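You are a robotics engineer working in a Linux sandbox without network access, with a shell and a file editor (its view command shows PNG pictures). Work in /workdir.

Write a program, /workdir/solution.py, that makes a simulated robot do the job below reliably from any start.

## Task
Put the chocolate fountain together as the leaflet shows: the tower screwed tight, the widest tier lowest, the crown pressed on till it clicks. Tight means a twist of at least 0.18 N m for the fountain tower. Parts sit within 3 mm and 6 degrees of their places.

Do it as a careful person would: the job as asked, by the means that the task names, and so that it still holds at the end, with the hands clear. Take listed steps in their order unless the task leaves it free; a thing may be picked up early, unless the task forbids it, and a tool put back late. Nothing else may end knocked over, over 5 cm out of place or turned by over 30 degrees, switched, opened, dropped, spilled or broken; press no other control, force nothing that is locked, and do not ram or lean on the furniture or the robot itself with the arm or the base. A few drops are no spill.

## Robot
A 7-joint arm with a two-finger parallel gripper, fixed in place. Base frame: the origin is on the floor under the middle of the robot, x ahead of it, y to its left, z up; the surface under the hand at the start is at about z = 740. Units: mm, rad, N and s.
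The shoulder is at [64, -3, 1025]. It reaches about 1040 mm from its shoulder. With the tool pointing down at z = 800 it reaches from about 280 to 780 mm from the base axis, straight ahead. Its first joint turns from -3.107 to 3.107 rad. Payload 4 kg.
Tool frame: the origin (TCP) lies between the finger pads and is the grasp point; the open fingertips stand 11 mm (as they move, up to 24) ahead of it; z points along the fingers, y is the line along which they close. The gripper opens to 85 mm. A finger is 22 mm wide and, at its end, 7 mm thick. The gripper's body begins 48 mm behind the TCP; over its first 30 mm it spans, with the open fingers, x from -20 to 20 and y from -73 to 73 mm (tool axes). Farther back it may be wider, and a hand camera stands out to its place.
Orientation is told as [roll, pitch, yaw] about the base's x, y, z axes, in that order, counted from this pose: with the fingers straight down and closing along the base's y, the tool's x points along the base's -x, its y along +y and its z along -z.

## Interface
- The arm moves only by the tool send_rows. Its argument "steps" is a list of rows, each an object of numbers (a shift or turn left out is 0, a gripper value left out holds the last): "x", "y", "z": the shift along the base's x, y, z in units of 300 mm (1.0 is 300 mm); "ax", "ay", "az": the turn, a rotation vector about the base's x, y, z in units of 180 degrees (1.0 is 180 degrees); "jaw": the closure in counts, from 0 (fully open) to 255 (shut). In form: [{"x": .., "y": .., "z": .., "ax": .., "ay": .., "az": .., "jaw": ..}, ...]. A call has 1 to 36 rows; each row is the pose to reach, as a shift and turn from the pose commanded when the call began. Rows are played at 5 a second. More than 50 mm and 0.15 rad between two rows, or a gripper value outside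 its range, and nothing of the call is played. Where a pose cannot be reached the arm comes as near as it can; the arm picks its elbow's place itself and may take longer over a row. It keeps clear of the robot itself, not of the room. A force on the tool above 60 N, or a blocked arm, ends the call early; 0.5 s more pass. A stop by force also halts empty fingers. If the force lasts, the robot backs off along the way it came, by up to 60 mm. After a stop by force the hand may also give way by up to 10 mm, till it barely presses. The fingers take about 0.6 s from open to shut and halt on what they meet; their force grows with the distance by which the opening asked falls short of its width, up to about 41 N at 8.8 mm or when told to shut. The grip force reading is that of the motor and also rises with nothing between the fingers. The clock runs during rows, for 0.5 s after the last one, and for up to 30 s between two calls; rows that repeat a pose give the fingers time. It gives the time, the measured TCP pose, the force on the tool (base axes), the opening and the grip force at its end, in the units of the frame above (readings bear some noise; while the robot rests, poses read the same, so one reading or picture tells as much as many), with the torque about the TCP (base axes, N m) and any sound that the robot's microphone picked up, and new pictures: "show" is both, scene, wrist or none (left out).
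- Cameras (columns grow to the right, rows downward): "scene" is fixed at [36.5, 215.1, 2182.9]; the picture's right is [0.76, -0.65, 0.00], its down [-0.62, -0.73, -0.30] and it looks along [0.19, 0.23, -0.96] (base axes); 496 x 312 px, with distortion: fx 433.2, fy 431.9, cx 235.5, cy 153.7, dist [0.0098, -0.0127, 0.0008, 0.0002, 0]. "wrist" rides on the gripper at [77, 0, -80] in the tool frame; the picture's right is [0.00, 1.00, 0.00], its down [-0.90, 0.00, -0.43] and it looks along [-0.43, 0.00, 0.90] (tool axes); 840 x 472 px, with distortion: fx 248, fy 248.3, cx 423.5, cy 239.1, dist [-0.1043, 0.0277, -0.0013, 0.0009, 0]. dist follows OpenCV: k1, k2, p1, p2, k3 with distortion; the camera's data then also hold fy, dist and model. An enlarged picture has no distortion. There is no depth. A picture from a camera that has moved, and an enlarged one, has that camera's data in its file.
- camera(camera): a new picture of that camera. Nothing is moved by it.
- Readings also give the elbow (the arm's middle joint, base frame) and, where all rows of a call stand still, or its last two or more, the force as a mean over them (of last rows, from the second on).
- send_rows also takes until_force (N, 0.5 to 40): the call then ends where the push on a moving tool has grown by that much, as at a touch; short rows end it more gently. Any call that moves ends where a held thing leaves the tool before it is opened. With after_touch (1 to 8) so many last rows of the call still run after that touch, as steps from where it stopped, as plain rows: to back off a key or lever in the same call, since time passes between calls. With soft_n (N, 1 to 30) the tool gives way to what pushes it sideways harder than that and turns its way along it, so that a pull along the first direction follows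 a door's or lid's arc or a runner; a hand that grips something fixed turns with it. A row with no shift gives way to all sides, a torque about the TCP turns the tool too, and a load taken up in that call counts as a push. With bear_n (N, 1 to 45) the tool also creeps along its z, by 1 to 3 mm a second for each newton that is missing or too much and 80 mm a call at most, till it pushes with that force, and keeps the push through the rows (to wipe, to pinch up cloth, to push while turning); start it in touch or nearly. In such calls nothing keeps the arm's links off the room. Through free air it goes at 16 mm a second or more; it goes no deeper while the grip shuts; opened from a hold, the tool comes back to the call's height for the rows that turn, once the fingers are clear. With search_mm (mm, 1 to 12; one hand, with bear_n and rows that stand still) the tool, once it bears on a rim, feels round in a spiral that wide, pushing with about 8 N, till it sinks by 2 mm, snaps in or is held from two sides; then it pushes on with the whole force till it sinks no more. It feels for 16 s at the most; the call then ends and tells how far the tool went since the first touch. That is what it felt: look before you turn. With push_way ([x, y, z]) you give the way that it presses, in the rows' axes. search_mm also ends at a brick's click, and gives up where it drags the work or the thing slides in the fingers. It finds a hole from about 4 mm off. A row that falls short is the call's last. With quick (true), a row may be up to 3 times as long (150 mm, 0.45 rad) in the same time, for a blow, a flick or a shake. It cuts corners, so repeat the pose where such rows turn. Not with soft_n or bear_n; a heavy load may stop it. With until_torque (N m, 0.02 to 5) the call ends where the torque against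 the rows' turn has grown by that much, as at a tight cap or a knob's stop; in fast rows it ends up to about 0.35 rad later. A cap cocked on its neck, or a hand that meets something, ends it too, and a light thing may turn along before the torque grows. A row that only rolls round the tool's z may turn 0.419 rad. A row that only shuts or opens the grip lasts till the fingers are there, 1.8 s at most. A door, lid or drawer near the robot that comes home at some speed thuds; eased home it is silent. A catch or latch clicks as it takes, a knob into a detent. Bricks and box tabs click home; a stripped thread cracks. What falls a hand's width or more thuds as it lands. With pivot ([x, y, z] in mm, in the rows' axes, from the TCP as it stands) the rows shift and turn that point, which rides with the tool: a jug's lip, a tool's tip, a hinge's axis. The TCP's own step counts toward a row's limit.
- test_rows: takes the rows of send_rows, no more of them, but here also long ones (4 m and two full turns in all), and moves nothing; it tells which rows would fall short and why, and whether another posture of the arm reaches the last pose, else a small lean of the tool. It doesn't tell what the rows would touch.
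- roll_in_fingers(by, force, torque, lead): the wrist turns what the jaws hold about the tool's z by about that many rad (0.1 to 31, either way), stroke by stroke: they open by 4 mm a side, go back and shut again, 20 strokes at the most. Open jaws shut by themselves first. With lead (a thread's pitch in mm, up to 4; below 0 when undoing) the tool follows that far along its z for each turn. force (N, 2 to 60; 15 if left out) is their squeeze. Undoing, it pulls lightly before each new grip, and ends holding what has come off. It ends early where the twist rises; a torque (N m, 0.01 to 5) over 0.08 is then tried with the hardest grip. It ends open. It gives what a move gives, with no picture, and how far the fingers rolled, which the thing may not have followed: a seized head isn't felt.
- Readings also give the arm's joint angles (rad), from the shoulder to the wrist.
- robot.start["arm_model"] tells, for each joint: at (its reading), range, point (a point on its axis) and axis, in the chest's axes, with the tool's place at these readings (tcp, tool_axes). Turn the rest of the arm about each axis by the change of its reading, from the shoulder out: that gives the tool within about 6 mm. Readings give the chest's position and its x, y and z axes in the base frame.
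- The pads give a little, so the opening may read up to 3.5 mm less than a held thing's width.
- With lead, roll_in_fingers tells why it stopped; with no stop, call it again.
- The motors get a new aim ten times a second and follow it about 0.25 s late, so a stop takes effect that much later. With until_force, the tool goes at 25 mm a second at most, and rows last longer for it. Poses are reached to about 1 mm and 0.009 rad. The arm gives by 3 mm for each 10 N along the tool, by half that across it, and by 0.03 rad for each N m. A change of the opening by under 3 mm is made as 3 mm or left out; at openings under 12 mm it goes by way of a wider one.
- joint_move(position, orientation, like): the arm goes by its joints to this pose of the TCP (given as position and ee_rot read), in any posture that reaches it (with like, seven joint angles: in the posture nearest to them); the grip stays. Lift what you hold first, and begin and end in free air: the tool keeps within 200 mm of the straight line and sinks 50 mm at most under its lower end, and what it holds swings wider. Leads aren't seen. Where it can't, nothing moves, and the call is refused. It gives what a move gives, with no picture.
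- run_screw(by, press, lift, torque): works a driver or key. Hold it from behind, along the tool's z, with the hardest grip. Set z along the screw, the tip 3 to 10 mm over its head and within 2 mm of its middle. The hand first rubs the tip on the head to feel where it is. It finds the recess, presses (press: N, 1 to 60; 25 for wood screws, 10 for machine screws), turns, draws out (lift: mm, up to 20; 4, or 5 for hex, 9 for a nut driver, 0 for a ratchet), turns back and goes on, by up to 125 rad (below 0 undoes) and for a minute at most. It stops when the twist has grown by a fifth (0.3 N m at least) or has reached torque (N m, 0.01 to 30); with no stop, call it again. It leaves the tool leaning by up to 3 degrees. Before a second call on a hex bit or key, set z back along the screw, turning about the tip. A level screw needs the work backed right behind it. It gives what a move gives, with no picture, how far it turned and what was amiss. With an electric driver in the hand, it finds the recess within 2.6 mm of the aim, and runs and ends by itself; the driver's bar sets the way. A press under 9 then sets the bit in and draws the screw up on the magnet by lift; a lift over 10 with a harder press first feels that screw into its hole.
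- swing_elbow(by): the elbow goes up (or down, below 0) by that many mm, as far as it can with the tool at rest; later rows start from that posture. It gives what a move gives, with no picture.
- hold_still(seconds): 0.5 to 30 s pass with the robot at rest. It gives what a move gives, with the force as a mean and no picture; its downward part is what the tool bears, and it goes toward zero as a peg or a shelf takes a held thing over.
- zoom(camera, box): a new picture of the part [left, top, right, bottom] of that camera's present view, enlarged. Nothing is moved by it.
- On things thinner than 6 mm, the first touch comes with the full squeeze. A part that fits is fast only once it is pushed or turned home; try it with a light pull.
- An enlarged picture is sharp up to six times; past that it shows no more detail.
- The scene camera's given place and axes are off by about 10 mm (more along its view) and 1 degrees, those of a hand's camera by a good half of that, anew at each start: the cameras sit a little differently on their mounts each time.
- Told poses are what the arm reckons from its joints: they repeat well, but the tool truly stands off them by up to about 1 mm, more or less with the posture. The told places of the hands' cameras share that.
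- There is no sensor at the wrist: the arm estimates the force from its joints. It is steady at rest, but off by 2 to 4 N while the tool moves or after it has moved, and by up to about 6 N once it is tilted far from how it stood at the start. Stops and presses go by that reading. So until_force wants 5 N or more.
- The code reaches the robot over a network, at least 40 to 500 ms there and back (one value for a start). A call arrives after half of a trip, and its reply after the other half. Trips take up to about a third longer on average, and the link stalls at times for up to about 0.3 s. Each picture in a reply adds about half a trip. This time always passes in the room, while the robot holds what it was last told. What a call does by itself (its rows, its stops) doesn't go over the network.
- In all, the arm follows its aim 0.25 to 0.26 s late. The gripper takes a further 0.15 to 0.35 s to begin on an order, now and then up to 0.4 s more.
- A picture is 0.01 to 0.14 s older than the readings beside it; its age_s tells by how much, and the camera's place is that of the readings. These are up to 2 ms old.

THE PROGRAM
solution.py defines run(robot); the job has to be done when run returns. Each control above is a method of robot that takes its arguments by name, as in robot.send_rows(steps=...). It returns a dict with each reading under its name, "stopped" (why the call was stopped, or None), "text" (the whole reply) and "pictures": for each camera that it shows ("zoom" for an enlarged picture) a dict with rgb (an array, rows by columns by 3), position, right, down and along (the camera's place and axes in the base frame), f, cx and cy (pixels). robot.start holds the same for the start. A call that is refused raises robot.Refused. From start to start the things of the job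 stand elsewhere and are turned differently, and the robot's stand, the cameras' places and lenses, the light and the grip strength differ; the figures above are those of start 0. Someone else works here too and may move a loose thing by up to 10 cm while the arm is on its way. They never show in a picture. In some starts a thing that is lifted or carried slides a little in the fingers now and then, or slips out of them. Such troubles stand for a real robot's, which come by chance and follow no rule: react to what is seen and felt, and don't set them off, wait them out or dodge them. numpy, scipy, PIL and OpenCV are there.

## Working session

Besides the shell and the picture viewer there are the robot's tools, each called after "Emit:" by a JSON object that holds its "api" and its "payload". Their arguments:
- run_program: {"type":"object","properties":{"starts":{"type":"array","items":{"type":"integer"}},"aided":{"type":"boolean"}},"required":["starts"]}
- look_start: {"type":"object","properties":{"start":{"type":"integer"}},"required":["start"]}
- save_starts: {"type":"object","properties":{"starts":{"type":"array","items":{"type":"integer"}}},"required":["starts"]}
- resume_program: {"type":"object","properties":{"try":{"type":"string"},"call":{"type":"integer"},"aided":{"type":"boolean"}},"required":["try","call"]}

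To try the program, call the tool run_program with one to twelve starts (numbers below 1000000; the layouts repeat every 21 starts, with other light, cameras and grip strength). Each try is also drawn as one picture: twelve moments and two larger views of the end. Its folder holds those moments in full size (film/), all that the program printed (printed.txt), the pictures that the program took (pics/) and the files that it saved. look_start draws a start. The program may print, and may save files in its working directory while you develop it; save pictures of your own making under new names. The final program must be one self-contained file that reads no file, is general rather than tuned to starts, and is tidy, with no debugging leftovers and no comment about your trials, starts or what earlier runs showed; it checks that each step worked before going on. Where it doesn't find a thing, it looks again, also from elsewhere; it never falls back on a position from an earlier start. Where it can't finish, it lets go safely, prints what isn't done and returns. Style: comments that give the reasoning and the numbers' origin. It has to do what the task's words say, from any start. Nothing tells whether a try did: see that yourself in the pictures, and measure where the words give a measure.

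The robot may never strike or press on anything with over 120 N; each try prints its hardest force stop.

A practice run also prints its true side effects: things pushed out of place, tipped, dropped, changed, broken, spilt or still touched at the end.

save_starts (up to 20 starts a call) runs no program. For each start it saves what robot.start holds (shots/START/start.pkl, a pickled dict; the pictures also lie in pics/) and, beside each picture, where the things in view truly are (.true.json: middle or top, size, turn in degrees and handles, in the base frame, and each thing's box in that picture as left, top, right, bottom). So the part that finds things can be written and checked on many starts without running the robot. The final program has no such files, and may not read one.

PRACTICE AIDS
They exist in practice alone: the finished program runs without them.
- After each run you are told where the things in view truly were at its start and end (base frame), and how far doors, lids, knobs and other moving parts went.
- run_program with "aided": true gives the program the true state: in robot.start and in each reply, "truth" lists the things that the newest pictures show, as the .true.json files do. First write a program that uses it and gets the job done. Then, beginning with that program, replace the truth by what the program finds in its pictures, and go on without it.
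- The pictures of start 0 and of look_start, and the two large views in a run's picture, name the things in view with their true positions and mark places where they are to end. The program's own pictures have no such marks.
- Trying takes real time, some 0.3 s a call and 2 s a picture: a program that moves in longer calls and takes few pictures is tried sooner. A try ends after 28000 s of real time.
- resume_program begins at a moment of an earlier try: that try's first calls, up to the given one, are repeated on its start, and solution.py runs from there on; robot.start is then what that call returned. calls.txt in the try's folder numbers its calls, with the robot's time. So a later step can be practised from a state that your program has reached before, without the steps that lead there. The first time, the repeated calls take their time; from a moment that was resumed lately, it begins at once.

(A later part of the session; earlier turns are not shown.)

```bash
cd /workdir; cat src/30_finding.py src/40_arm.py
```

```text
# ------------------------------------------------------------ finding the board and the parts

class Slab(namedtuple('Slab', 'middle yaw half')):
    """The board, or the table's front part: u runs along it, v across and away from the robot."""

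    @property
    def axes(self):
        return np.array([heading(self.yaw), heading(self.yaw + np.pi / 2), UP])

    def point(self, u, v, z=BOARD_Z):
        return np.stack(np.broadcast_arrays(u, v, z), -1) @ self.axes + self.middle * [1, 1, 0]

    def local(self, points):
        return (points - self.middle * [1, 1, 0]) @ self.axes.T

    def beyond(self, points):
        """How far the points are outside its ends and its sides."""
        return np.abs(self.local(points)[..., :2]) - self.half


class Bench(namedtuple('Bench', 'table board leaflet')):
    """What stays put.  The leaflet is given by its lower edge, from which it leans back."""

    def fixtures(self):
        return [Body(shape, self.board.point(*place), UP) for shape, place in FIXTURES.items()]

    def floor(self, points):
        return np.where(self.board.beyond(points).max(-1) < 0, BOARD_Z, TABLE_Z)

    def to_floor(self, points):
        """Signed distance to the board or the table under it."""
        out = np.concatenate([self.board.beyond(points), points[..., 2:] - BOARD_Z], -1)
        box = np.linalg.norm(np.maximum(out, 0), axis=-1) + np.minimum(out.max(-1), 0)
        return np.minimum(box, points[..., 2] - TABLE_Z)

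    def to_leaflet(self, points):
        """It leans back by some 35 degrees; 25 leaves room for error."""
        u, v, z = np.moveaxis(self.leaflet.local(points), -1, 0)
        return np.maximum(np.abs(u) - self.leaflet.half[0], 0.42 * (z - TABLE_Z) - 0.91 * v)

    def rest(self, shape, middle, axis):
        """The body with its middle over that place, let down till it touches."""
        body = Body(shape, middle - axis * shape.height / 2, axis)
        skin = body.skin()
        return body._replace(foot=body.foot + UP * (self.floor(skin) - skin[:, 2]).max())


def rise_across(views, points, measure):
    """For rows of points on the table: how a measure of the colour rises from row to row, as the
    mean along the row.  Steps are clipped, so that a few things lying across count for little."""
    total = count = 0
    for view in views:
        seen = cv2.remap(view.log, view.pixel(points).astype(np.float32), None, cv2.INTER_LINEAR,
                         borderValue=(np.nan,) * 3) @ measure
        rise = np.clip(np.pad(seen[4:] - seen[:-4], ((2, 2), (0, 0))), -0.12, 0.12)
        total, count = total + np.nansum(rise, 1), count + np.isfinite(rise).sum(1)
    return total / np.maximum(count, points.shape[1] / 2)


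def find_table(views, near, yaws, reach):
    """The table's front edge and its two ends: there warm wood meets grey floor or wall.  Gives
    how clear they are, and the table's front part (as deep as parts may lie)."""
    shifts, warmth, best = np.arange(-reach, reach, reach / 60)[:, None], np.array([1, 0, -1]), (-1, None)
    for yaw in yaws:
        frame = Slab(near, yaw, None)
        front = rise_across(views, frame.point(np.arange(-400, 400, 6), shifts - TABLE_HALF[1], TABLE_Z), warmth)
        v = shifts[front.argmax(), 0]
        along = v + np.arange(10, 400, 6) - TABLE_HALF[1]
        ends = [rise_across(views, frame.point(side * (TABLE_HALF[0] - shifts), along, TABLE_Z), warmth)
                for side in (-1, 1)]
        left, right = [shifts[end.argmax(), 0] for end in ends]
        merit = (2 * front.max() + ends[0].max() + ends[1].max()) / 4
        if merit > best[0]:
            best = merit, Slab(frame.point((left - right) / 2, v), yaw, TABLE_HALF - [(left + right) / 2, 0])
    return best


def find_board(views, table):
    """The board lies about midway along the table's front, nearly square to it; it casts a thin shadow."""
    shifts, light, best = np.arange(-35, 35, 1.0)[:, None], np.ones(3) / 3, (-1, None)
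    start = table.point(0, BOARD_HALF[1] + 30 - table.half[1])
    for yaw in table.yaw + np.radians(np.arange(-4, 4.1, 0.25)):
        frame, place, merit = Slab(start, yaw, BOARD_HALF), [], 0
        for k, rows in enumerate((lambda a, b: frame.point(a, b), lambda a, b: frame.point(b, a))):
            along, clear = np.arange(5 - BOARD_HALF[1 - k], BOARD_HALF[1 - k], 3), 0
            for side in (-1, 1):
                points = rows(shifts + side * BOARD_HALF[k], along)
                inside = table.beyond(points)[..., k].max(1) < -8
                clear = clear + np.where(inside, -side * rise_across(views, points, light), -1)
            place.append(shifts[clear.argmax(), 0])
            merit += clear.max() * BOARD_HALF[1 - k]
        if merit > best[0]:
            best = merit, Slab(frame.point(*place), yaw, BOARD_HALF)
    return best[1]


def colour_maps(view, board):
    """How red, blue, grey or dark each pixel is beside the board, which cancels the colour cast."""
    grid = board.point(*np.meshgrid(np.arange(-390, 400, 15), np.arange(-160, 170, 15))).reshape(-1, 3)
    x, y = view.pixel(grid[view.shows(grid)]).astype(int).T
    d = view.log - np.median(view.log[y, x] if len(x) > 50 else view.log.reshape(-1, 3), 0)
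    red, blue, light = d[..., 0] - d[..., 1], d[..., 2] - d[..., :2].mean(2), d.mean(2)
    around = cv2.resize(cv2.medianBlur(np.clip(128 + 60 * light[::8, ::8], 0, 255).astype(np.uint8), 19),
                        light.shape[::-1]) / 60 - 128 / 60
    red, blue, grey, dark = np.clip(np.float32([red / 0.12 - 1, blue / 0.15 - 4, blue / 0.12 - 0.4,
                                                (around - light) / 0.35 - 0.4]), 0, 1)
    return dict(red=red, blue=blue, grey=grey * (1 - blue), dark=dark * (1 - red))


def find_leaflet(views, table, board):
    """The leaflet's lower edge: the front of a grey patch behind the board that is wider than any part."""
    step = 4
    u, v = np.meshgrid(np.arange(15 - table.half[0], table.half[0] - 15, step), np.arange(-130, 330, step), indexing='ij')
    points = table.point(u, v + 100, TABLE_Z)
    seen = np.array([cv2.remap(colour_maps(view, board)['grey'], view.pixel(points).astype(np.float32), None,
                               cv2.INTER_LINEAR, borderValue=np.nan) for view in views])
    grey = np.nansum(seen, 0) > 0.5 * np.isfinite(seen).sum(0) - 0.01          # unseen counts as grey
    grey &= board.local(points)[..., 1] > BOARD_HALF[1]
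    grey = cv2.morphologyEx(cv2.morphologyEx(grey.astype(np.uint8), cv2.MORPH_CLOSE, np.ones((3, 3))), cv2.MORPH_OPEN,
                            cv2.getStructuringElement(cv2.MORPH_ELLIPSE, (15, 15)))
    front = points[np.arange(len(u)), np.where(grey.any(1), grey.argmax(1), -1)]
    best = None, None
    for i, j in itertools.combinations(range(0, len(front), 6), 2):
        edge = Slab(front[i], np.arctan2(*(front[j] - front[i])[1::-1]), None)
        off = edge.local(front)[:, 1]
        on = (np.abs(off) < 5) & (table.local(front)[:, 1] < table.half[1])
        merit = on.sum() - 3 * (off < -10).sum()
        if on.any() and (best[0] is None or merit > best[0]):
            low, high = edge.local(front[on])[[0, -1], 0]
            best = merit, Slab(edge.point((low + high) / 2, 0), edge.yaw, np.array([(high - low) / 2 + 25, 0]))
    return best[1] or Slab(table.point(0, table.half[1]), table.yaw, table.half)


def repeats(body, bodies):
    """How many of the bodies are that shape at that place."""
    return sum(other.shape is body.shape and np.linalg.norm(other.middle - body.middle) < 12 for other in bodies)


class Search:
    """Looks for parts in a set of views.  Colour proposes places, edges decide; what has been
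    found is painted out, so that it isn't taken for something else."""

    def __init__(self, views, bench, known=(), misses=()):
        self.views, self.bench, self.board, self.known, self.misses = views, bench, bench.board, [], misses
        self.colours = [colour_maps(view, bench.board) for view in views]
        for view, maps in zip(views, self.colours):
            # Floor, wall and leaflet are grey or dark as well.
            below = view.on_level(np.moveaxis(np.indices(view.rgb.shape[:2])[::-1], 0, -1), TABLE_Z)
            off = np.abs(bench.table.local(below)[..., :2] - [0, 200]) > bench.table.half + [-3, 197]
            for name in ('grey', 'dark'):
                maps[name][off.any(-1) | (bench.to_leaflet(below) < 5)] = np.nan
        for body in known:
            self.paint_out(body)

    def paint_out(self, body):
        self.known.append(body)
        for view, maps in zip(self.views, self.colours):
            hull = cv2.convexHull(np.clip(view.pixel(body.skin()), -2000, 2000).astype(np.int32))
            for colour in maps.values():
                cv2.fillConvexPoly(colour, hull, np.nan)

    def share(self, colour, points):
        """For sets of points: the mean of that colour over those that show."""
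        total = count = 0
        for view, maps in zip(self.views, self.colours):
            value = cv2.remap(maps[colour], view.pixel(points).astype(np.float32), None,
                              cv2.INTER_NEAREST, borderValue=np.nan)
            total, count = total + np.nansum(value, 1), count + np.isfinite(value).sum(1)
        return total / np.maximum(count, 0.6 * points.shape[1])

    def seeds(self, shape, axes, number):
        """The places and axes where the part's colour fills its outline best, and not its surroundings."""
        u, v = np.meshgrid(np.arange(-460, 461, 7.0), np.arange(-215, 331, 7.0))
        places, merits = self.board.point(u, v).reshape(-1, 3), []
        places[:, 2] = self.bench.floor(places)
        for axis in axes:
            body = Body(shape, -axis * shape.height / 2, axis)
            lift, colour = -UP * body.lowest(), shape.colour
            skin, out = body.skin(), heading(np.arange(16) * np.pi / 8)
            inside = skin[np.linspace(0, len(skin) - 1, 24).astype(int)]
            around = skin[(skin @ out.T).argmax(0)] + 9 * out
            if shape is TOWER and abs(axis[2]) > 0.9:
                # Upright steel mirrors the board; only the bore stands out.
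                colour, inside, around = 'dark', UP * shape.height / 2 + 7 * out, UP * shape.height / 2 + 22 * out
            elif shape.height > 100 and abs(axis[2]) < 0.9:
                # Lying steel mirrors the board too, save along its middle line.
                inside = np.outer(np.linspace(-0.45, 0.45, 16) * shape.height, axis)
                around = np.vstack([inside[::2] + side * (shape.radius + 8) * np.cross(UP, axis) for side in (1, -1)])
            merit = self.share(colour, places[:, None] + lift + inside[::4])
            some = merit > 0.3
            merit[some] = (self.share(colour, places[some, None] + lift + inside)
                           - 0.7 * self.share(colour, places[some, None] + lift + around)) if some.any() else 0
            merits.append(merit * some)
        merits = np.array(merits)
        for _ in range(number):
            k, i = np.unravel_index(merits.argmax(), merits.shape)
            if merits[k, i] < 0.25:
                return
            merits[:, np.linalg.norm(places - places[i], axis=1) < 0.7 * shape.radius + 6] = 0
            yield places[i], axes[k]

    def variants(self, shape, place, axis):
        """The ways in which the part may rest there; over the board's edge it leans outward."""
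        if abs(axis[2]) < 0.9:
            axes = [sign * turn(UP * a) @ (axis * (1 - UP)) + UP * pitch for sign in (1, -1) for a in (-0.07, 0, 0.07)
                    for pitch in (-0.1, -0.03, 0.04)]
            if shape.height < 2 * shape.radius:
                axes = [turn(UP * a) @ axis for a in np.arange(12) * np.pi / 6]
            return [self.bench.rest(shape, place, unit(a)) for a in axes]
        bodies = [self.bench.rest(shape, place, axis)]
        if shape.height > 100:
            return bodies
        if shape is RING:
            bodies.append(bodies[0]._replace(foot=bodies[0].foot + 8 * UP))        # on its stand
        outward = self.board.axes[:2] * np.sign(self.board.local(place)[:2, None])
        outward = list(outward[self.board.beyond(place) > -20])
        for out in outward + [unit(a + b) for a, b in itertools.combinations(outward, 2)]:
            bodies += [self.bench.rest(shape, place, turn_onto(UP, unit(UP + s * out)) @ axis)
                       for s in (0.15, 0.3, 0.45, 0.65) if s < 16 / shape.radius]
        return bodies

    def recall(self, bodies):
        """Those of the bodies that are still seen at their places, or whose places don't show."""
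        kept = []
        for body in bodies:
            others = self.known + [other for other in bodies if other is not body]
            seen = fit(body, self.views, others, slack=(2, 2, 1), lean=0.03)
            if seen.shown < 0.5 or seen.merit > 0.35:
                kept.append(body if seen.shown < 0.5 else seen.body)
        for body in kept:
            self.paint_out(body)
        return kept

    def fits_near(self, bodies, reach):
        """Slides each body in the views that show most of it, and fits the two that match best."""
        tries = []
        for body in bodies:
            slid = [slide(body, view, reach, self.known) for view in self.views
                    if len(view.edges_of(body, self.known)[0]) > 0.5 * len(body.outline(view.eye)[0])]
            tries += sorted(slid, key=lambda t: -t[0])[:1]
        return [fit(body, self.views, self.known, slack=(10, 10, 3), lean=0.1)
                for _, body in sorted(tries, key=lambda t: -t[0])[:2]]

    def find(self, shape, axes, number=1, least=0.45):
        """The best fits of that shape, so many at most, and none with less than the least merit."""
        fits, seeds = [], list(self.seeds(shape, axes, 5 + 2 * number))
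        if shape is AUGER:          # so slender a thing may not stand out by its colour
            seeds.append((self.board.point(*FIXTURES[HOLDER]), UP))
        for place, axis in seeds:
            # A small part's patch of colour doesn't tell which way up it is.
            for way in [axis] if shape.height > 100 else {round(a[2], 2): a for a in axes}.values():
                fits += self.fits_near(self.variants(shape, place, way), 10 + shape.size / 10)
        if shape.height > 100 and fits:
            # A lying tube matches anywhere along its line and either way round; its ends have to decide.
            body = max(fits, key=lambda f: f.match).body
            for sign in (1, -1) if abs(body.axis[2]) < 0.9 else ():
                fits += self.fits_near([other for other in self.variants(shape, body.middle, body.axis)
                                        if sign * other.axis @ body.axis > 0], 70)
            fits.append(best_fit(max(fits, key=self.merit).body, self.views, self.known, (5, 5, 3), 0.04, tries=8))
        found = []
        for seen in sorted(fits, key=lambda f: -self.merit(f)):
            if len(found) < number and seen.merit > least and self.is_free(seen.body):
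                found.append(seen)
                self.paint_out(seen.body)
        return found

    def merit(self, seen):
        """What was not there on a closer look yields to other finds, but isn't ruled out."""
        return seen.merit if not repeats(seen.body, self.misses) else 0.3 * seen.merit

    def is_free(self, body):
        """Whether the body rests on the board or the table and runs through nothing known."""
        skin = body.skin()
        on_table = self.bench.table.beyond(body.middle)[0] < 5 and self.bench.to_leaflet(body.middle) > 0
        return on_table and -5 < self.bench.to_floor(skin).min() < 12 and all(
            np.linalg.norm(body.middle - other.middle) > 0.7 * (body.shape.radius + other.shape.radius)
            and np.mean(other.distance(skin) < -0.7) < 0.04 for other in self.known)


LYING = list(heading(np.arange(24) * np.pi / 24))
# How else than upright a part may come to rest after a fall; the tower may be laid out so, too.
FALLEN = {SLEEVE: LYING[::6], AUGER: LYING, TOWER: LYING}


# --------------------------------------------------------------------------------- the arm

REST = np.diag([-1.0, 1.0, -1.0])      # the tool's axes at roll = pitch = yaw = 0
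WRIST_BACK = 310.0                     # from the TCP to the sixth joint, as in the arm's model


def tool_axes(z, x):
    """Tool orientations with the fingers along z and the camera as far as may be toward x."""
    z = unit(z)
    y = unit(np.cross(z, x))
    return np.stack([np.cross(y, z), y, z], -1)


def leaning(azimuth, tilt):
    """The fingers lean from straight down toward the azimuth; the camera is on the upper side."""
    out = heading(azimuth)
    return tool_axes(out * np.sin(tilt) - UP * np.cos(tilt), out * np.cos(tilt) + UP * np.sin(tilt))


def pad_points(gap):
    """The corners and edges of the finger pads, in the tool frame."""
    tip = tip_ahead(gap)
    return np.array([(x, side * (gap / 2 + y), tip - z) for x in (-11, 0, 11) for side in (-1, 1)
                     for y, z in ((0, 0), (7.5, 0), (0, 12), (12.5, 7), (12.5, 20), (0, 26), (12.5, 33))])


def hand_balls(gap):
    """Balls (x, y, z, radius) in the tool frame that cover the hand behind the pads.  Read off
    pictures of the hand from two sides, with the fingers open, half shut and shut."""
    tip, y = tip_ahead(gap), gap / 2
    knuckle, elbow = np.array([y + 24, tip - 47]), np.array([57 + gap / 14, -62 - gap / 4])
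    balls = []
    for side in (-1, 1):
        for a, b, xs, r in (([y + 7, tip - 42], knuckle, (-6, 6), 8), (knuckle, elbow, (-6, 6), 8),
                            ([y + 7, tip - 45], [13, -78], (-13, 13), 7)):
            balls += [(x, side * b_y, b_z, r) for x in xs for b_y, b_z in np.linspace(a, b, 4)]
        balls += [(x, side * 14, -56, 8) for x in (-12, 0, 12)] + [(0, side * 14, -70, 21), (0, side * 30, -86, 21)]
    balls += [(x, 0, -56, 8) for x in (-12, 0, 12)]
    balls += [(27 * np.cos(t), 27 * np.sin(t), -110, 13) for t in np.arange(8) * np.pi / 4]
    balls += [(0, 0, -z, 40) for z in range(130, 250, 28)] + [(0, 0, -272, 50), (0, 0, -WRIST_BACK, 66)]
    balls += [(-43, 0, -93, 17), (-43, 0, -108, 17)]                        # cable box
    balls += [(79, 0, -98, 19), (62, 0, -104, 10), (48, 0, -110, 10)]       # camera and its stalk
    balls += [(x, y, -152, 18) for x in (42, 62) for y in (-34, -11, 11, 34)]   # the wrist's own housing
    return np.array(balls, float)


def placed(points, p, R):
    """Tool-frame points in the base frame, for one pose or many."""
    return p[..., None, :] + points @ np.swapaxes(R, -1, -2)


LINK_RADII = np.array([55.0, 62, 56, 52, 50, 50])


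def link_centres(elbow, wrist):
    """Where the balls stand that cover the upper arm's end, the elbow and the forearm."""
    return np.stack([0.75 * elbow] + [elbow + s * (wrist - elbow) for s in (0, 0.2, 0.4, 0.6, 0.8)], -2)


def to_mast(points):
    """Distance to the robot's own mast and the head on it, as triangulated from scene pictures."""
    return np.minimum(np.linalg.norm(points[..., :2] - [-60, 175], axis=-1) - 35,
                      np.linalg.norm(points - [-40, 190, 1540], axis=-1) - 115)


class Arm:
    """The robot's readings, kinematics and plain moves."""

    def __init__(self, robot):
        self.robot = robot
        model, chest = robot.start['arm_model'], np.array(robot.start['chest position'])
        self.zero, self.points, self.axes = np.array(model['at']), model['point'] + chest, unit(model['axis'])
        self.tcp, self.tool = model['tcp'] + chest, Rotation.from_matrix(np.transpose(model['tool_axes'])).as_matrix()
        self.limits = np.array(model['range'])
        upright = self.forward(np.zeros(7))[2][0]
        self.shoulder = np.r_[upright[0, :2], upright[1, 2]]
        self.upper, self.fore = upright[3, 2] - upright[1, 2], upright[5, 2] - upright[3, 2]
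        self.mount, self.heard = np.zeros(6), ''
        self.note(robot.start)

    def note(self, reply):
        self.reply = reply
        self.p = np.array(reply['position'], float)
        self.R = Rotation.from_euler('xyz', reply['ee_rot']).as_matrix() @ REST
        self.q, self.gap = np.array(reply['joint angles']), reply['finger_gap']
        self.heard += str(reply.get('heard', ''))
        if reply.get('heard') or (reply.get('stopped') and 'the force o' not in reply['stopped']): log('  NOTE', reply['clock'], reply.get('heard'), reply['stopped'], self.p, self.gap)  # DEV
        return reply

    def forward(self, q):
        """TCP, tool axes and joint places for rows of joint angles."""
        q = np.atleast_2d(q)
        R, shift, joints = np.eye(3)[None], np.zeros((len(q), 3)), []
        for i in range(7):
            joints.append(R @ self.points[i] + shift)
            R = R @ turn(np.outer(q[:, i] - self.zero[i], self.axes[i]))
            shift = joints[-1] - R @ self.points[i]
        return R @ self.tcp + shift, R @ self.tool, np.stack(joints, 1)

    def postures(self, p, R, bend=0):
        """Six postures for each pose (wrist bent either way; elbow up or swung away from the mast),
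        their costs, and the balls round their links.  The cost grows near a joint's stop, near the
        mast and near a singularity: at all of these the arm would move its elbow unasked.
        bend: the sign that the sixth joint must have, if any."""
        wrist = p - WRIST_BACK * R[..., 2] - self.shoulder
        reach, out = np.linalg.norm(wrist, axis=-1), np.hypot(wrist[..., 0], wrist[..., 1])
        q4 = np.arccos(np.clip((reach ** 2 - self.upper ** 2 - self.fore ** 2) / (2 * self.upper * self.fore), -1, 1))
        postures = []
        for q3 in (0.0, -0.55, -1.1):
            aside = np.arcsin(np.clip(-self.fore * np.sin(q4) * np.sin(q3) / out, -1, 1))
            q1 = np.arctan2(wrist[..., 1], wrist[..., 0]) - aside
            q2 = (np.arctan2(out * np.cos(aside), wrist[..., 2])
                  - np.arctan2(self.fore * np.sin(q4) * np.cos(q3), self.upper + self.fore * np.cos(q4)))
            forearm = (turn(np.outer(q1, UP)) @ turn(np.outer(q2, [0, 1, 0])) @ turn(-q3 * UP)
                       @ turn(np.outer(q4, [0, 1, 0])))
            W = np.swapaxes(forearm, -1, -2) @ R * [-1, -1, 1]
            postures += [np.stack([q1, q2, q3 + 0 * q1, q4, -np.arctan2(s * W[..., 1, 2], s * W[..., 0, 2]),
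                                   s * np.arccos(np.clip(W[..., 2, 2], -1, 1)),
                                   -np.arctan2(s * W[..., 2, 1], -s * W[..., 2, 0])], -1) for s in (1, -1)]
        q = np.array(postures)
        elbow = self.upper * (heading(q[..., 0]) * np.sin(q[..., 1:2]) + UP * np.cos(q[..., 1:2]))
        links = self.shoulder + link_centres(elbow, wrist)
        mast = (to_mast(links) - LINK_RADII).min(-1)
        room = np.minimum(q - self.limits[:, 0], self.limits[:, 1] - q).min(-1)
        cost = (8 * np.maximum(0.3 - room, 0) + 8 * np.maximum(0.45 - np.abs(q[..., 5]), 0) - 0.5 * q[..., 2]
                + 8 * np.maximum(0.55 - q4, 0) + 0.02 * np.maximum(280 - out, 0) + 0.05 * np.maximum(40 - mast, 0))
        usable = (room > 0.07) & (q4 > 0.25) & (np.abs(q[..., 5]) > 0.2) & (out > 200) & (mast > 12)
        return q, np.where(usable & (bend * q[..., 5] >= 0), cost, np.inf), links

    def rows(self, poses, gap=None, **options):
        """Plays poses (p, R) as rows.  Rows count from the pose last commanded, which differs from
        the measured one only by the arm's sag; so counting from the measured pose cancels that."""
        steps = []
        for p, R in poses:
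            values = np.r_[(p - self.p) / 300, Rotation.from_matrix(R @ self.R.T).as_rotvec() / np.pi]
            steps.append(dict(zip(('x', 'y', 'z', 'ax', 'ay', 'az'), values.tolist())))
            if gap is not None:
                steps[-1]['jaw'] = int(np.clip(round((85 - gap) / 0.335), 0, 255))   # 0.335 mm a count
        return self.note(self.robot.send_rows(steps=steps, **options))

    def line(self, p, R=None, stride=30.0, **options):
        """Goes straight to a pose, stride mm to a row; tells whether the call was stopped."""
        R = self.R if R is None else R
        spin = Rotation.from_matrix(R @ self.R.T).as_rotvec()
        n = int(min(max(np.linalg.norm(p - self.p) / stride, np.linalg.norm(spin) / 0.1), 35)) + 1
        poses = [(self.p + s * (p - self.p), turn(s * spin) @ self.R) for s in np.arange(1, n + 1) / n]
        return bool(self.rows(poses, **options)['stopped'])

    def set_gap(self, gap):
        self.rows([(self.p, self.R)], gap=gap)

    def swing(self, q, pose=None):
        """Goes to a posture along the straight line in joint space, which the planner has checked;
        in short legs, so that the arm keeps to it.  pose: where the TCP is to end exactly."""
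        for end in np.linspace(self.q, q, int(np.abs(q - self.q).max() / 0.8) + 2)[1:]:
            (p,), (R,), (joints,) = self.forward(end)
            if pose is not None and np.allclose(end, q):
                p, R = pose
            try:
                self.note(self.robot.joint_move(position=p.tolist(), like=end.tolist(),
                                                orientation=Rotation.from_matrix(R @ REST).as_euler('xyz').tolist()))
            except self.robot.Refused:
                log('REFUSED', self.q, end)  # DEV
                # Close to its mast the arm refuses joint moves, but rows take the hand the same way.
                self.rows([*zip(*self.forward(np.linspace(self.q, end, 31)[1:])[:2]), (p, R)])
            # With the upper arm upright, the first and third joints stand in for each other; so places are compared.
            astray = np.linalg.norm(self.forward(self.q)[2][0] - joints, axis=1).max() > 100 or abs(self.q[6] - end[6]) > 1.5
            if self.reply['stopped'] or astray: log('  SWING', end, self.q, self.reply['stopped'])  # DEV
            if self.reply['stopped'] or np.linalg.norm(self.p - p) > 25 or astray:
                raise Trouble('the arm fell short on its way (%s)' % self.reply['stopped'])

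    def look(self, points=None, margin=10.0):
        """An enlarged wrist picture that takes in the points; without any, the whole view."""
        box = [0, 0, 840, 472]
        if points is not None:
            # The told lens: f = 248 px and barrel distortion; the box is given in its picture.
            c = ((points - self.p) @ self.R - CAMERA_AT - self.mount[:3]) @ CAMERA_AXES.T
            xy = np.clip(c[:, :2] / np.maximum(c[:, 2:], 20), [-1.9, -1.1], [1.9, 1.1])
            r2 = np.minimum((xy * xy).sum(1, keepdims=True), 3)
            uv = [423.5, 239.1] + 248 * xy * (1 - 0.1043 * r2 + 0.0277 * r2 * r2)
            half = (uv.max(0) - uv.min(0)) / 2 + 248 * margin / max(c[:, 2].mean(), 50)
            half = np.array([420, 236]) * np.clip((half / [420, 236]).max(), 1 / 6, 1)
            middle = np.clip((uv.max(0) + uv.min(0)) / 2, half, [840, 472] - half)
            box = np.round(np.r_[middle - half, middle + half]).astype(int).tolist()
        picture = self.robot.zoom(camera='wrist', box=box)['pictures']['zoom']
        # The arm may have settled a little since the last reading; the picture has its present pose.
        self.R = Rotation.from_matrix(np.transpose([picture[k] for k in ('right', 'down', 'along')]) @ CAMERA_AXES).as_matrix()
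        self.p = picture['position'] - self.R @ CAMERA_AT
        return View(picture, (self.p, self.R), self.gap, self.mount)
```

```bash
cd /workdir; cat src/50_planning.py src/60_scout.py
```

```text
# -------------------------------------------------------------------------------- planning

# held: the part in the tool's frame; width: what the fingers close on.
Grip = namedtuple('Grip', 'held width cost')
Plan = namedtuple('Plan', 'cost p R q')
HAND_MARGIN, LINK_MARGIN = 28.0, 10.0      # kept clear on the way; joint moves stray by less

# Where a part may be gripped round its axis: from, to (heights), the width there, and the lowest
# height that a fingertip may have without touching the skirt or what the part is set on.
BANDS = {RING: [(0, 6, 48, -3)], SLEEVE: [(0, 22, 42, 2.5)], CROWN: [(20, 28, 58, 3)],
         AUGER: [(180, 202, 14, 182)], TOWER: [(h - 20, h + 20, 34, 0) for h in (100, 75, 125, 150, 60, 170)] + [(5, 38, 44, 0)],
         **{tier: [(tier.height - 14.5, tier.height, 44.4, tier.height - 13.5)] for tier in TIERS}}


def round_grips(shape, tilts):
    """Grips with the part's axis between the pads, at a tilt (degrees) to the fingers; a positive
    tilt has the camera on the part's upper side."""
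    for rank, (low, high, width, floor) in enumerate(BANDS[shape]):
        for tilt, depth, extra in itertools.product(np.radians(tilts), (11, 6), (0, 4)):
            sin, cos = np.sin(tilt), np.cos(tilt)
            height = max((low + high) / 2, floor + 11 * abs(sin) + depth * cos) + extra
            # The longer the line of contact, the less the part can swivel between the pads.
            along = np.linspace(low, high, 21) - height
            share = np.mean((np.abs(along * sin) < 11) & (-along * cos < depth))
            if share > 0.2 and (depth == 11 or abs(sin) > 0.7) and (not extra or high - low < 30):
                axis = np.array([sin, 0, -cos])
                held = Body(shape, UP * (tip_ahead(width) - depth) - height * axis, axis)
                # The foot of a long part has to find its seat, so the camera had better see it.
                edges = View.planned(np.zeros(3), np.eye(3), width).edges_of(held)[0]
                blind = shape.height > 100 and not ((edges - held.foot) @ axis < 15).any()
                yield Grip(held, width, 2 * (1 - share) + 0.15 * rank + 0.7 * (depth < 11) + blind)


def wall_grips():
    """The bowl is wider than the hand opens, so its wall is pinched, 22 mm down from the rim."""
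    rim, down = np.array([91.0, 0, 41.2]), unit([-26.2, 0, -40.5])
    for swivel, side in itertools.product((0, -0.3, 0.3, -0.55, 0.55), (1, -1)):
        R = tool_axes(down, np.array([0, side, 0])) @ turn([0, swivel, 0])
        p = rim + (22 - 10 * abs(swivel)) * down - tip_ahead(4) * R[:, 2]
        yield Grip(Body(BOWL, np.zeros(3), UP).seen_from(p, R), 4.0, 2 * abs(swivel))


def poses_onto(body, held, count=36):
    """All round the body's axis: the tool poses at which the held part would be that body."""
    R = turn(np.outer(np.arange(count) * 2 * np.pi / count, body.axis)) @ turn_onto(held.axis, body.axis)
    return body.foot - R @ held.foot, R


def way_in(R):
    """The direction from which the open fingers come: as near to from above as their plane allows."""
    return unit(UP - R[..., 1] * R[..., 2, 1:2])


def penalty(clear, least, ample):
    return np.where(clear < least, np.inf, 2 * np.maximum((ample - clear) / (ample - least), 0) ** 2)


class Planner:
    """Knows where everything stands, and picks poses and ways that keep clear of it."""

    def __init__(self, arm):
        self.arm, self.bench = arm, None
        self.loose, self.built = [], []
        self.perched = []           # a part on the stack that is not yet known to sit right
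        self.surveyed = False
        self.bumps = []             # grip poses on the way to which the hand met something

    def things(self, but=None):
        return [body for body in self.loose + self.built + self.perched + self.bench.fixtures() if body is not but]

    def replace(self, body, *news):
        for bodies in (self.loose, self.perched):
            bodies[:] = [new for old in bodies for new in (news if old is body else [old])]

    def shift_stack(self, shift):
        for bodies in (self.built, self.perched):
            bodies[:] = [body._replace(foot=body.foot + shift * [1, 1, 0]) for body in bodies]

    def to_room(self, points):
        """Distance to the leaflet and to the walls that may rise just beyond the table's ends."""
        if self.bench is None:
            return np.full(points.shape[:-1], np.inf)
        return np.minimum(WALL_GAP - self.bench.table.beyond(points)[..., 0], self.bench.to_leaflet(points))

    def to_things(self, points, but=None):
        """Distance to the table and what is on it.  Before the survey, nothing is taller than the auger."""
        if not self.surveyed:
            return points[..., 2] - BOARD_Z - AUGER.height
        clear = self.bench.to_floor(points)
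        for body in self.things(but):
            near = np.square(points - body.middle).sum(-1) < (body.shape.size + NEAR) ** 2
            if near.any():
                clear[near] = np.minimum(clear[near], body.distance(points[near]))
        return clear

    def hand_gaps(self, points, but=None):
        """Distances to the things, the room, and the robot's own mast and column (110 mm in radius)."""
        column = np.linalg.norm(points[..., :2] - self.arm.shoulder[:2], axis=-1) - 110
        return np.stack([self.to_things(points, but), self.to_room(points), np.minimum(to_mast(points), column)])

    def hand_room(self, points, but=None):
        return self.hand_gaps(points, but).min(0)

    def link_room(self, links):
        return (np.minimum(self.to_things(links), self.to_room(links)) - LINK_RADII).min(-1)

    def hand_cost(self, p, R, gap, but=None):
        """The pads may pass close by things; the rest of the hand is less well known."""
        balls = hand_balls(gap)
        pads = self.hand_room(placed(pad_points(gap), p, R), but).min(-1)
        rest = (self.hand_room(placed(balls[:, :3], p, R)) - balls[:, 3]).min(-1)
        return penalty(pads, 1.2, 6) + penalty(rest, 2, 22)

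    def held_cost(self, p, R, held):
        return 0.0 if held is None else penalty(self.hand_room(placed(held.skin(20), p, R)).min(-1), 12, 20)

    def bend(self, held):
        """While it holds something, the arm will not swing its wrist through the straight."""
        return 0 if held is None else np.sign(self.arm.q[5])

    def best(self, stops, R, extra=0.0, gaps=(85,), but=None, bend=0, start=None, travel=0.15):
        """The cheapest of many candidates.  Each is an orientation and a few stops along a straight
        move, all reached in one posture; the plan is for the first stop.  travel: the cost of a
        radian from the posture start, which is the present one unless given."""
        cost = 0
        for p in stops:
            q, more, links = self.arm.postures(p, R, bend)
            cost = np.maximum(cost, more + penalty(self.link_room(links), 15, 60))
            first = q if p is stops[0] else first
            cost[np.abs(q - first).max(-1) > 1.3] = np.inf
        cost = cost + travel * np.abs(first - (self.arm.q if start is None else start)).sum(-1)
        kind, cost = cost.argmin(0), cost.min(0) + extra
        for p, gap in zip(stops[::-1], (list(gaps) * len(stops))[len(stops) - 1::-1]):
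            live = np.isfinite(cost)
            if live.any():
                cost[live] += self.hand_cost(p[live], R[live], gap, but) / len(stops) * 2
        i = cost.argmin()
        return Plan(cost[i], stops[0][i], R[i], first[kind[i], i])

    def plan_pick(self, body, grip, opening, bend=0, poses=None):
        p, R = poses or poses_onto(body, grip.held)
        # The pads must close level enough not to scoop the part up, and the hand stays above it.
        extra = np.where((np.abs(R[:, 2, 1]) < 0.75) & (R[:, 2, 2] < 0.1), 1.5 * R[:, 2, 1] ** 2, np.inf)
        for place, axes in self.bumps:
            extra += 4 * ((np.linalg.norm(p - place, axis=1) < 20) & (np.linalg.norm(R - axes, axis=(1, 2)) < 0.5))
        stops = [p + d * way_in(R) for d in (STAND_OFF, 25, 12, 0, 0)]
        return self.best(stops, R, extra, [opening] * 4 + [grip.width], body, bend)

    def plan_place(self, seat, rise, grip, start, short=0.0):
        """The part comes down onto its seat from rise mm above it.  The last (short) mm are left to
        the sense of touch; the ring, which is thinner than a fingertip, is always let go a little early."""
        p, R = poses_onto(seat, grip.held)
        stops = [p + UP * height for height in np.linspace(rise, short + 5 * (seat.shape is RING), 4)]
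        return self.best(stops + [stops[-1] - 30 * R[..., 2]], R, 0.0, [grip.width] * 3 + [min(grip.width + 14, 85)] * 2,
                         bend=np.sign(start[5]), start=start)

    def choose_grip(self, body, grips, seats):
        """The grip that serves best both where the part lies and at one of the seats (body, rise)."""
        best = np.inf, None
        for grip in sorted(grips, key=lambda g: g.cost):
            if grip.cost > best[0]:
                break
            for play, bend in itertools.product((18, 9), (1, -1)):
                pick = self.plan_pick(body, grip, grip.width + play, bend)
                cost = grip.cost + pick.cost + 1.2 * (play < 18)
                for seat, rise in seats if cost < best[0] else ():
                    total = cost + self.plan_place(seat, rise, grip, pick.q).cost
                    if total < best[0]:
                        best = total, (grip, grip.width + play, pick)
        return best

    def bit_gaps(self, p, R, held):
        """For tool poses: the gaps of each bit of the hand and of what it holds."""
        points = np.vstack([pad_points(self.arm.gap)] + ([] if held is None else [held.skin(20)]))
        balls = np.vstack([hand_balls(self.arm.gap), np.c_[points, np.zeros(len(points))]])
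        return self.hand_gaps(placed(balls[:, :3], p, R)) - balls[:, 3]

    def plan_lift(self, height, held):
        """The shift that lifts the part: straight up, unless it would brush what stands beside or over it."""
        shifts = height * np.vstack([UP, UP + 0.5 * heading(np.arange(8) * np.pi / 4)])
        clear = [self.bit_gaps(self.arm.p + np.outer(np.linspace(0.3, 1, 6), shift), self.arm.R, held).min() for shift in shifts]
        return shifts[np.argmax(np.minimum(clear, 6) + np.r_[3, [0] * 8])]

    def clearances(self, q, held):
        """For postures: the TCP, the tool's axes, the gaps of the hand's bits, and the links' clearance."""
        arm = self.arm
        p, R, joints = arm.forward(q)
        links = arm.shoulder + link_centres(joints[:, 3] - arm.shoulder, joints[:, 5] - arm.shoulder)
        return p, R, self.bit_gaps(p, R, held), np.minimum(self.link_room(links) - 15, (to_mast(links) - LINK_RADII).min(-1))

    def way_is_clear(self, start, end, held, first, last):
        """Checks the straight line between two postures.  The margins taper off toward the first
        and the last posture of a route, which may be close to things; but only a bit of the hand
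        that is nearer than 6 mm there may be so on the way, and only to the same kind of thing."""
        p, R, hand, links = self.clearances(np.linspace(start, end, int(np.abs(end - start).max() / 0.05) + 3), held)
        gone = np.r_[0, np.cumsum(np.linalg.norm(np.diff(p, axis=0), axis=1))]
        margin, least = HAND_MARGIN, LINK_MARGIN
        for i in [0] * first + [-1] * last:
            there = hand[:, [i]]
            there = np.minimum(np.maximum(there.min(-1, keepdims=True) - 3, 5), there - 1.5)
            margin, least = np.minimum(margin, there + 0.07 * np.abs(gone - gone[i])[:, None]), min(least, links[i] - 2)
        upright = held is None or (R @ held.axis)[:, 2].min() > min((R @ held.axis)[[0, -1], 2]) - 0.5
        return (hand > margin).all() and links.min() > least and upright

    def waypoints(self, p, R, q, held, strays):
        """Clear postures round a pose: higher, further back, further in, turned straight out from
        the shoulder, and so many strays that are drawn at random."""
        draw = np.random.default_rng(strays).standard_normal
        steps = np.array(list(itertools.product((0, 70, 150, 240, 330), (0, 70), (0, 120))))
        places = p + steps @ [UP, -R[:, 2], unit((self.arm.shoulder + [250, 250, 0] - p) * [1, 1, 0])]
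        turned = leaning(np.arctan2(*(p - self.arm.shoulder)[1::-1]), 0.2)
        qs, cost, _ = self.arm.postures(
            np.vstack([places, places[8:], p + 150 * UP + 110 * draw((strays, 3))]),
            np.concatenate([[R] * 20 + [turned] * 12, turn(0.5 * draw((strays + 1, 3)))[1:] @ R]), self.bend(held))
        kind = (0.2 * cost + np.abs(qs - q).sum(-1)).argmin(0)
        qs = np.array([q] + [qs[k, i] for i, k in enumerate(kind) if np.isfinite(cost[k, i])])
        _, _, hand, links = self.clearances(qs, held)
        return list(qs[(hand.min((0, 2)) > HAND_MARGIN) & (links > LINK_MARGIN)])

    def route(self, plan, held=None):
        """The shortest chain of postures to the plan's.  Legs are checked only once they are wanted."""
        arm = self.arm
        if self.way_is_clear(arm.q, plan.q, held, True, True):
            return [plan.q]
        for strays in (0, 40, 120):
            nodes = np.array([arm.q] + self.waypoints(arm.p, arm.R, arm.q, held, strays)
                             + self.waypoints(*plan[1:], held, strays) + [plan.q])
            lengths = np.linalg.norm((nodes[:, None] - nodes) * [1, 1, 0.5, 1, 0.5, 0.5, 0.3], axis=-1) ** 1.2 + 0.25
            checked = set()
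            for _ in range(250 + 5 * strays):
                before = dijkstra(lengths, indices=0, return_predecessors=True)[1]
                if before[-1] < 0:
                    break
                path = [len(nodes) - 1]
                while path[0]:
                    path.insert(0, before[path[0]])
                for leg in zip(path, path[1:]):
                    if leg not in checked and not self.way_is_clear(*nodes[list(leg)], held, not leg[0], bool(leg[1] == path[-1])):
                        lengths[leg] = np.inf
                        break
                    checked.add(leg)
                else:
                    if strays: log('  strays', strays, _)  # DEV
                    return nodes[path[1:]]
        raise NoWay('there is no clear way for the arm')

    def go(self, plan, held=None):
        if not np.isfinite(plan.cost):
            raise NoWay('the place is out of reach')
        *vias, end = self.route(plan, held)
        if held is not None and vias: log('  route', len(vias), np.abs(np.diff([self.arm.q] + vias + [end], axis=0)).sum(0))  # DEV
        for q in vias:
            self.arm.swing(q)
        self.arm.swing(end, (plan.p, plan.R))


# --------------------------------------------------------------------------- looking around

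# Views of the motor for the camera's calibration, far apart in direction, distance and place in
# the picture: azimuth from straight out, tilt, distance, spot.  The last ones are spares.
CALIBRATION_VIEWS = [(0, 0.45, 420, (0, -0.3)), (-0.8, 0.8, 310, (0.45, -0.3)), (0.5, 0.75, 310, (-0.45, -0.2)),
                     (1.3, 0.15, 270, (0.3, 0)), (-1.4, 0.2, 270, (-0.3, -0.35)),
                     (-0.5, 0.1, 300, (0.4, 0.2)), (0.7, 0.3, 350, (-0.4, 0.1)), (-0.2, 0.7, 340, (0, 0.1))]
# Rounds of the survey, each looking from elsewhere: the camera's (u, v) over the board, the tool's
# tilt, and the (v from, v to) that the picture takes in.
SURVEY_ROUNDS = [[(200, -80, 0.35, -225, 225), (170, 0, 0.75, 20, 330), (-170, 0, 0.75, 20, 330), (-200, -80, 0.35, -225, 225)],
                 [(-290, 40, 0.4, -200, 200), (0, -140, 0.45, -225, 225), (290, 40, 0.4, -200, 200)],
                 [(90, 90, 0.4, -120, 300), (-90, 90, 0.4, -120, 300), (-320, -130, 0.4, -225, 150), (320, -130, 0.4, -225, 150)]]


class Scout:
    """Takes the camera round, and keeps the planner's picture of the table up to date."""

    def __init__(self, planner):
        self.planner, self.arm = planner, planner.arm
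        self.overview = None        # the first view, from high over the table
        self.misses = []            # parts at places where they were expected, but not got hold of

    def go_to_see(self, point, azimuth, tilt, distance, spot=(0, 0), held=None):
        """Puts the camera where it sees the point at that spot of its picture (in focal lengths),
        or as nearly so as the arm and the room allow.  Tells whether it got there."""
        changes = np.array(list(itertools.product((0, -0.2, 0.2, -0.4, 0.4), (0, -0.12, 0.12, 0.25), (0, -0.1, 0.1, 0.25))))
        R = np.array([leaning(azimuth + a, tilt + t) for a, t, _ in changes])
        rays = R @ unit(np.r_[spot, 1] @ CAMERA_AXES)
        p = point - distance * (1 + changes[:, 2:]) * rays - R @ CAMERA_AT
        return self.go_to_best(p, R, np.abs(changes) @ [2, 4, 5], held, 0.15)

    def go_to_best(self, p, R, cost, held, travel):
        planner = self.planner
        try:
            planner.go(planner.best([p], R, cost + planner.held_cost(p, R, held), [self.arm.gap],
                                    bend=planner.bend(held), travel=travel), held)
        except NoWay:
            log('no way to see', p[0])  # DEV
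            return False
        return True

    def sight(self, body, others, held=None):
        """Close views of the body's top from two sides.  If it can, the hand doesn't turn for them:
        the camera's errors are then the same as on a held part, and cancel."""
        arm, views = self.arm, []
        home, level, aside = arm.p, arm.R, unit(arm.R[:, 1] * [1, 1, 0])
        turned = np.array([leaning(a, tilt) for a in np.arange(12) * np.pi / 6 for tilt in (0.3, 0.8)])
        for side in (1, -1):
            shifts = np.array(list(itertools.product((20, 40, 70, 110), (0, -35, 35, -70, 70, -120, 120))))
            rays = turned @ unit(np.array([0.55 * side, -0.35, 1]) @ CAMERA_AXES)
            p = np.vstack([home + shifts @ [side * aside, np.cross(UP, aside)]]
                          + [body.top - distance * rays - turned @ CAMERA_AT for distance in (240, 340)])
            R = np.array([level] * len(shifts) + 2 * list(turned))
            counts = []
            for pose in zip(p, R):
                view = View.planned(*pose, arm.gap, arm.mount)
                view.held, view.berth = held and held.moved(*pose), 6.0       # no peeping between the fingers
                counts.append(np.sum(view.edges_of(body, others)[0][:, 2] > body.top[2] - 25))
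            share = np.array(counts) / max(*counts, 1)
            cost = np.r_[np.linalg.norm(shifts, axis=1) / 80, np.repeat([3, 3.5], len(turned))] + 6 * (1 - share)
            if self.go_to_best(p, R, np.where(share > 0.4, cost, np.inf), held, 0.5):
                log('  vantage', (arm.p - home) @ aside, (arm.p - home) @ np.cross(UP, aside), angle(arm.R[:, 2], level[:, 2]), max(counts))  # DEV
                skin = body.skin()
                views.append(arm.look(skin[skin[:, 2] > body.top[2] - 30], 12))
                views[-1].held = held and held.moved(arm.p, arm.R)
        if not views:
            raise Trouble('there is no place from which to see the %s' % body.shape.name)
        return views

    def get_bearings(self):
        """Finds the table and the motor, and calibrates the wrist camera on the motor."""
        arm, planner = self.arm, self.planner
        # The scene camera is aimed at the work; its picture is too coarse for more than that.
        scene = arm.robot.start['pictures']['scene']
        aim = scene['position'] + np.array(scene['along']) * (BOARD_Z - scene['position'][2]) / scene['along'][2]
        out = np.arctan2(*(aim - arm.shoulder)[1::-1])
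        # The hand may start beside a wall, so it first comes in and up without turning.
        arm.line(arm.shoulder + 380 * heading(out) + 85 * UP, stride=40)
        for aside in (0, -0.15, 0.15, -0.3, 0.3, -0.45):
            R = leaning(out + aside, 0.3)
            p = arm.shoulder + 420 * heading(out + aside) + 260 * UP - R @ CAMERA_AT
            if not self.go_to_best(p[None], R[None], 0, None, 0.15):
                continue
            arm.mount[:] = 0
            overview = arm.look()
            merit, table = find_table([overview], aim + 70 * heading(out), out + np.radians(np.arange(-150, -29)), 180)
            board = Slab(table.point(0, BOARD_HALF[1] + 30 - table.half[1]), table.yaw, BOARD_HALF)
            planner.bench = Bench(table, board, Slab(board.point(0, BOARD_HALF[1] + 15), table.yaw, table.half))
            seeds = list(Search([overview], planner.bench).seeds(MOTOR, [UP], 1))
            log('table', merit, table.middle, np.degrees(table.yaw), table.half, 'motor', seeds)  # DEV
            if merit < 0.04 or not seeds:
                continue
            motor, views = Body(MOTOR, np.r_[seeds[0][0][:2], BOARD_Z], UP), []
            for azimuth, *rest in CALIBRATION_VIEWS:
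                if len(views) < 5 and self.go_to_see(motor.at(80), out + azimuth, *rest):
                    views.append(arm.look(motor.skin(30), 25))
            motor, misfit = calibrate(motor, views) if views else (motor, np.inf)
            log('calibrated', misfit, arm.mount[:3], np.degrees(arm.mount[3:]), motor.foot)  # DEV
            if misfit < 5:       # standard deviations
                planner.built, self.overview = [motor], overview
                return
        raise Trouble('the motor is not to be seen')

    def sweep(self, places, held=None):
        board, views = self.planner.bench.board, []
        for u, v, tilt, near, far in places:
            point, eye = board.point(u, (near + far) / 2), board.point(u, v, BOARD_Z + 470)
            x, y, z = CAMERA_AXES @ ((point - eye) @ leaning(board.yaw + np.pi / 2, tilt))
            if self.go_to_see(point, board.yaw + np.pi / 2, tilt, np.linalg.norm(point - eye), (x / z, y / z), held):
                views.append(self.arm.look(board.point(*np.meshgrid([u - 270, u + 270], [near, far])).reshape(-1, 3), 0))
        return views

    def find_stack(self, views):
        """The motor, with all that is on it, may have been moved by up to 100 mm."""
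        if not views:
            raise Trouble('there is no place from which to see the motor')
        built = self.planner.built
        widest = max(built, key=lambda body: body.shape.radius)
        others = [body for body in built if body is not widest]
        fits = [fit(slide(widest, view, 125, others)[1], views, slack=(10, 10, 1), lean=0.01) for view in views]
        seen = max(fits, key=lambda f: f.marks)
        log('stack', seen.match, seen.marks, seen.body.foot - widest.foot)  # DEV
        if seen.marks < 0.35:
            raise Trouble('the motor is not to be seen')
        self.planner.shift_stack(seen.body.foot - widest.foot)

    def find_parts(self, views, wanted, least):
        """Brings the list of loose parts up to date, and gives those of the wanted shapes (a list
        with repeats) that are missing.  least: the merit that a new find must have; a part that was
        left on the stack is believed to be elsewhere only if it is seen there beyond doubt."""
        planner = self.planner
        if not planner.surveyed:
            table, wide = planner.bench.table, views + [self.overview]
            table = find_table(wide, table.middle, table.yaw + np.radians(np.arange(-3, 3.1, 0.2)), 45)[1]
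            board = find_board(views, table)
            planner.bench = Bench(table, board, find_leaflet(wide, table, board))
        self.find_stack(views)
        search = Search(views, planner.bench, planner.built + planner.bench.fixtures()[:2], self.misses)
        loose, missing = search.recall([body for body in planner.loose if not repeats(body, self.misses)]), []
        # What is easily told by colour or size goes first and is then out of the way.
        for shape in [BOWL, RING, CROWN] + TIERS + [AUGER, TOWER, SLEEVE]:
            number = wanted.count(shape) - sum(body.shape is shape for body in loose)
            if number > 0:
                axes = [UP] + (FALLEN.get(shape, []) if planner.surveyed or shape is TOWER else [])
                found = search.find(shape, axes, number, 0.62 if [shape] == [b.shape for b in planner.perched] else least)
                for seen in found: log('  found', show(seen.body), seen.merit)  # DEV
                loose += [seen.body for seen in found]
                missing += [shape] * (number - len(found))
        planner.loose, planner.surveyed = loose, True
        log('missing', [shape.name for shape in missing])  # DEV
        dbg('survey', views, search.known)  # DEV
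        return missing
```

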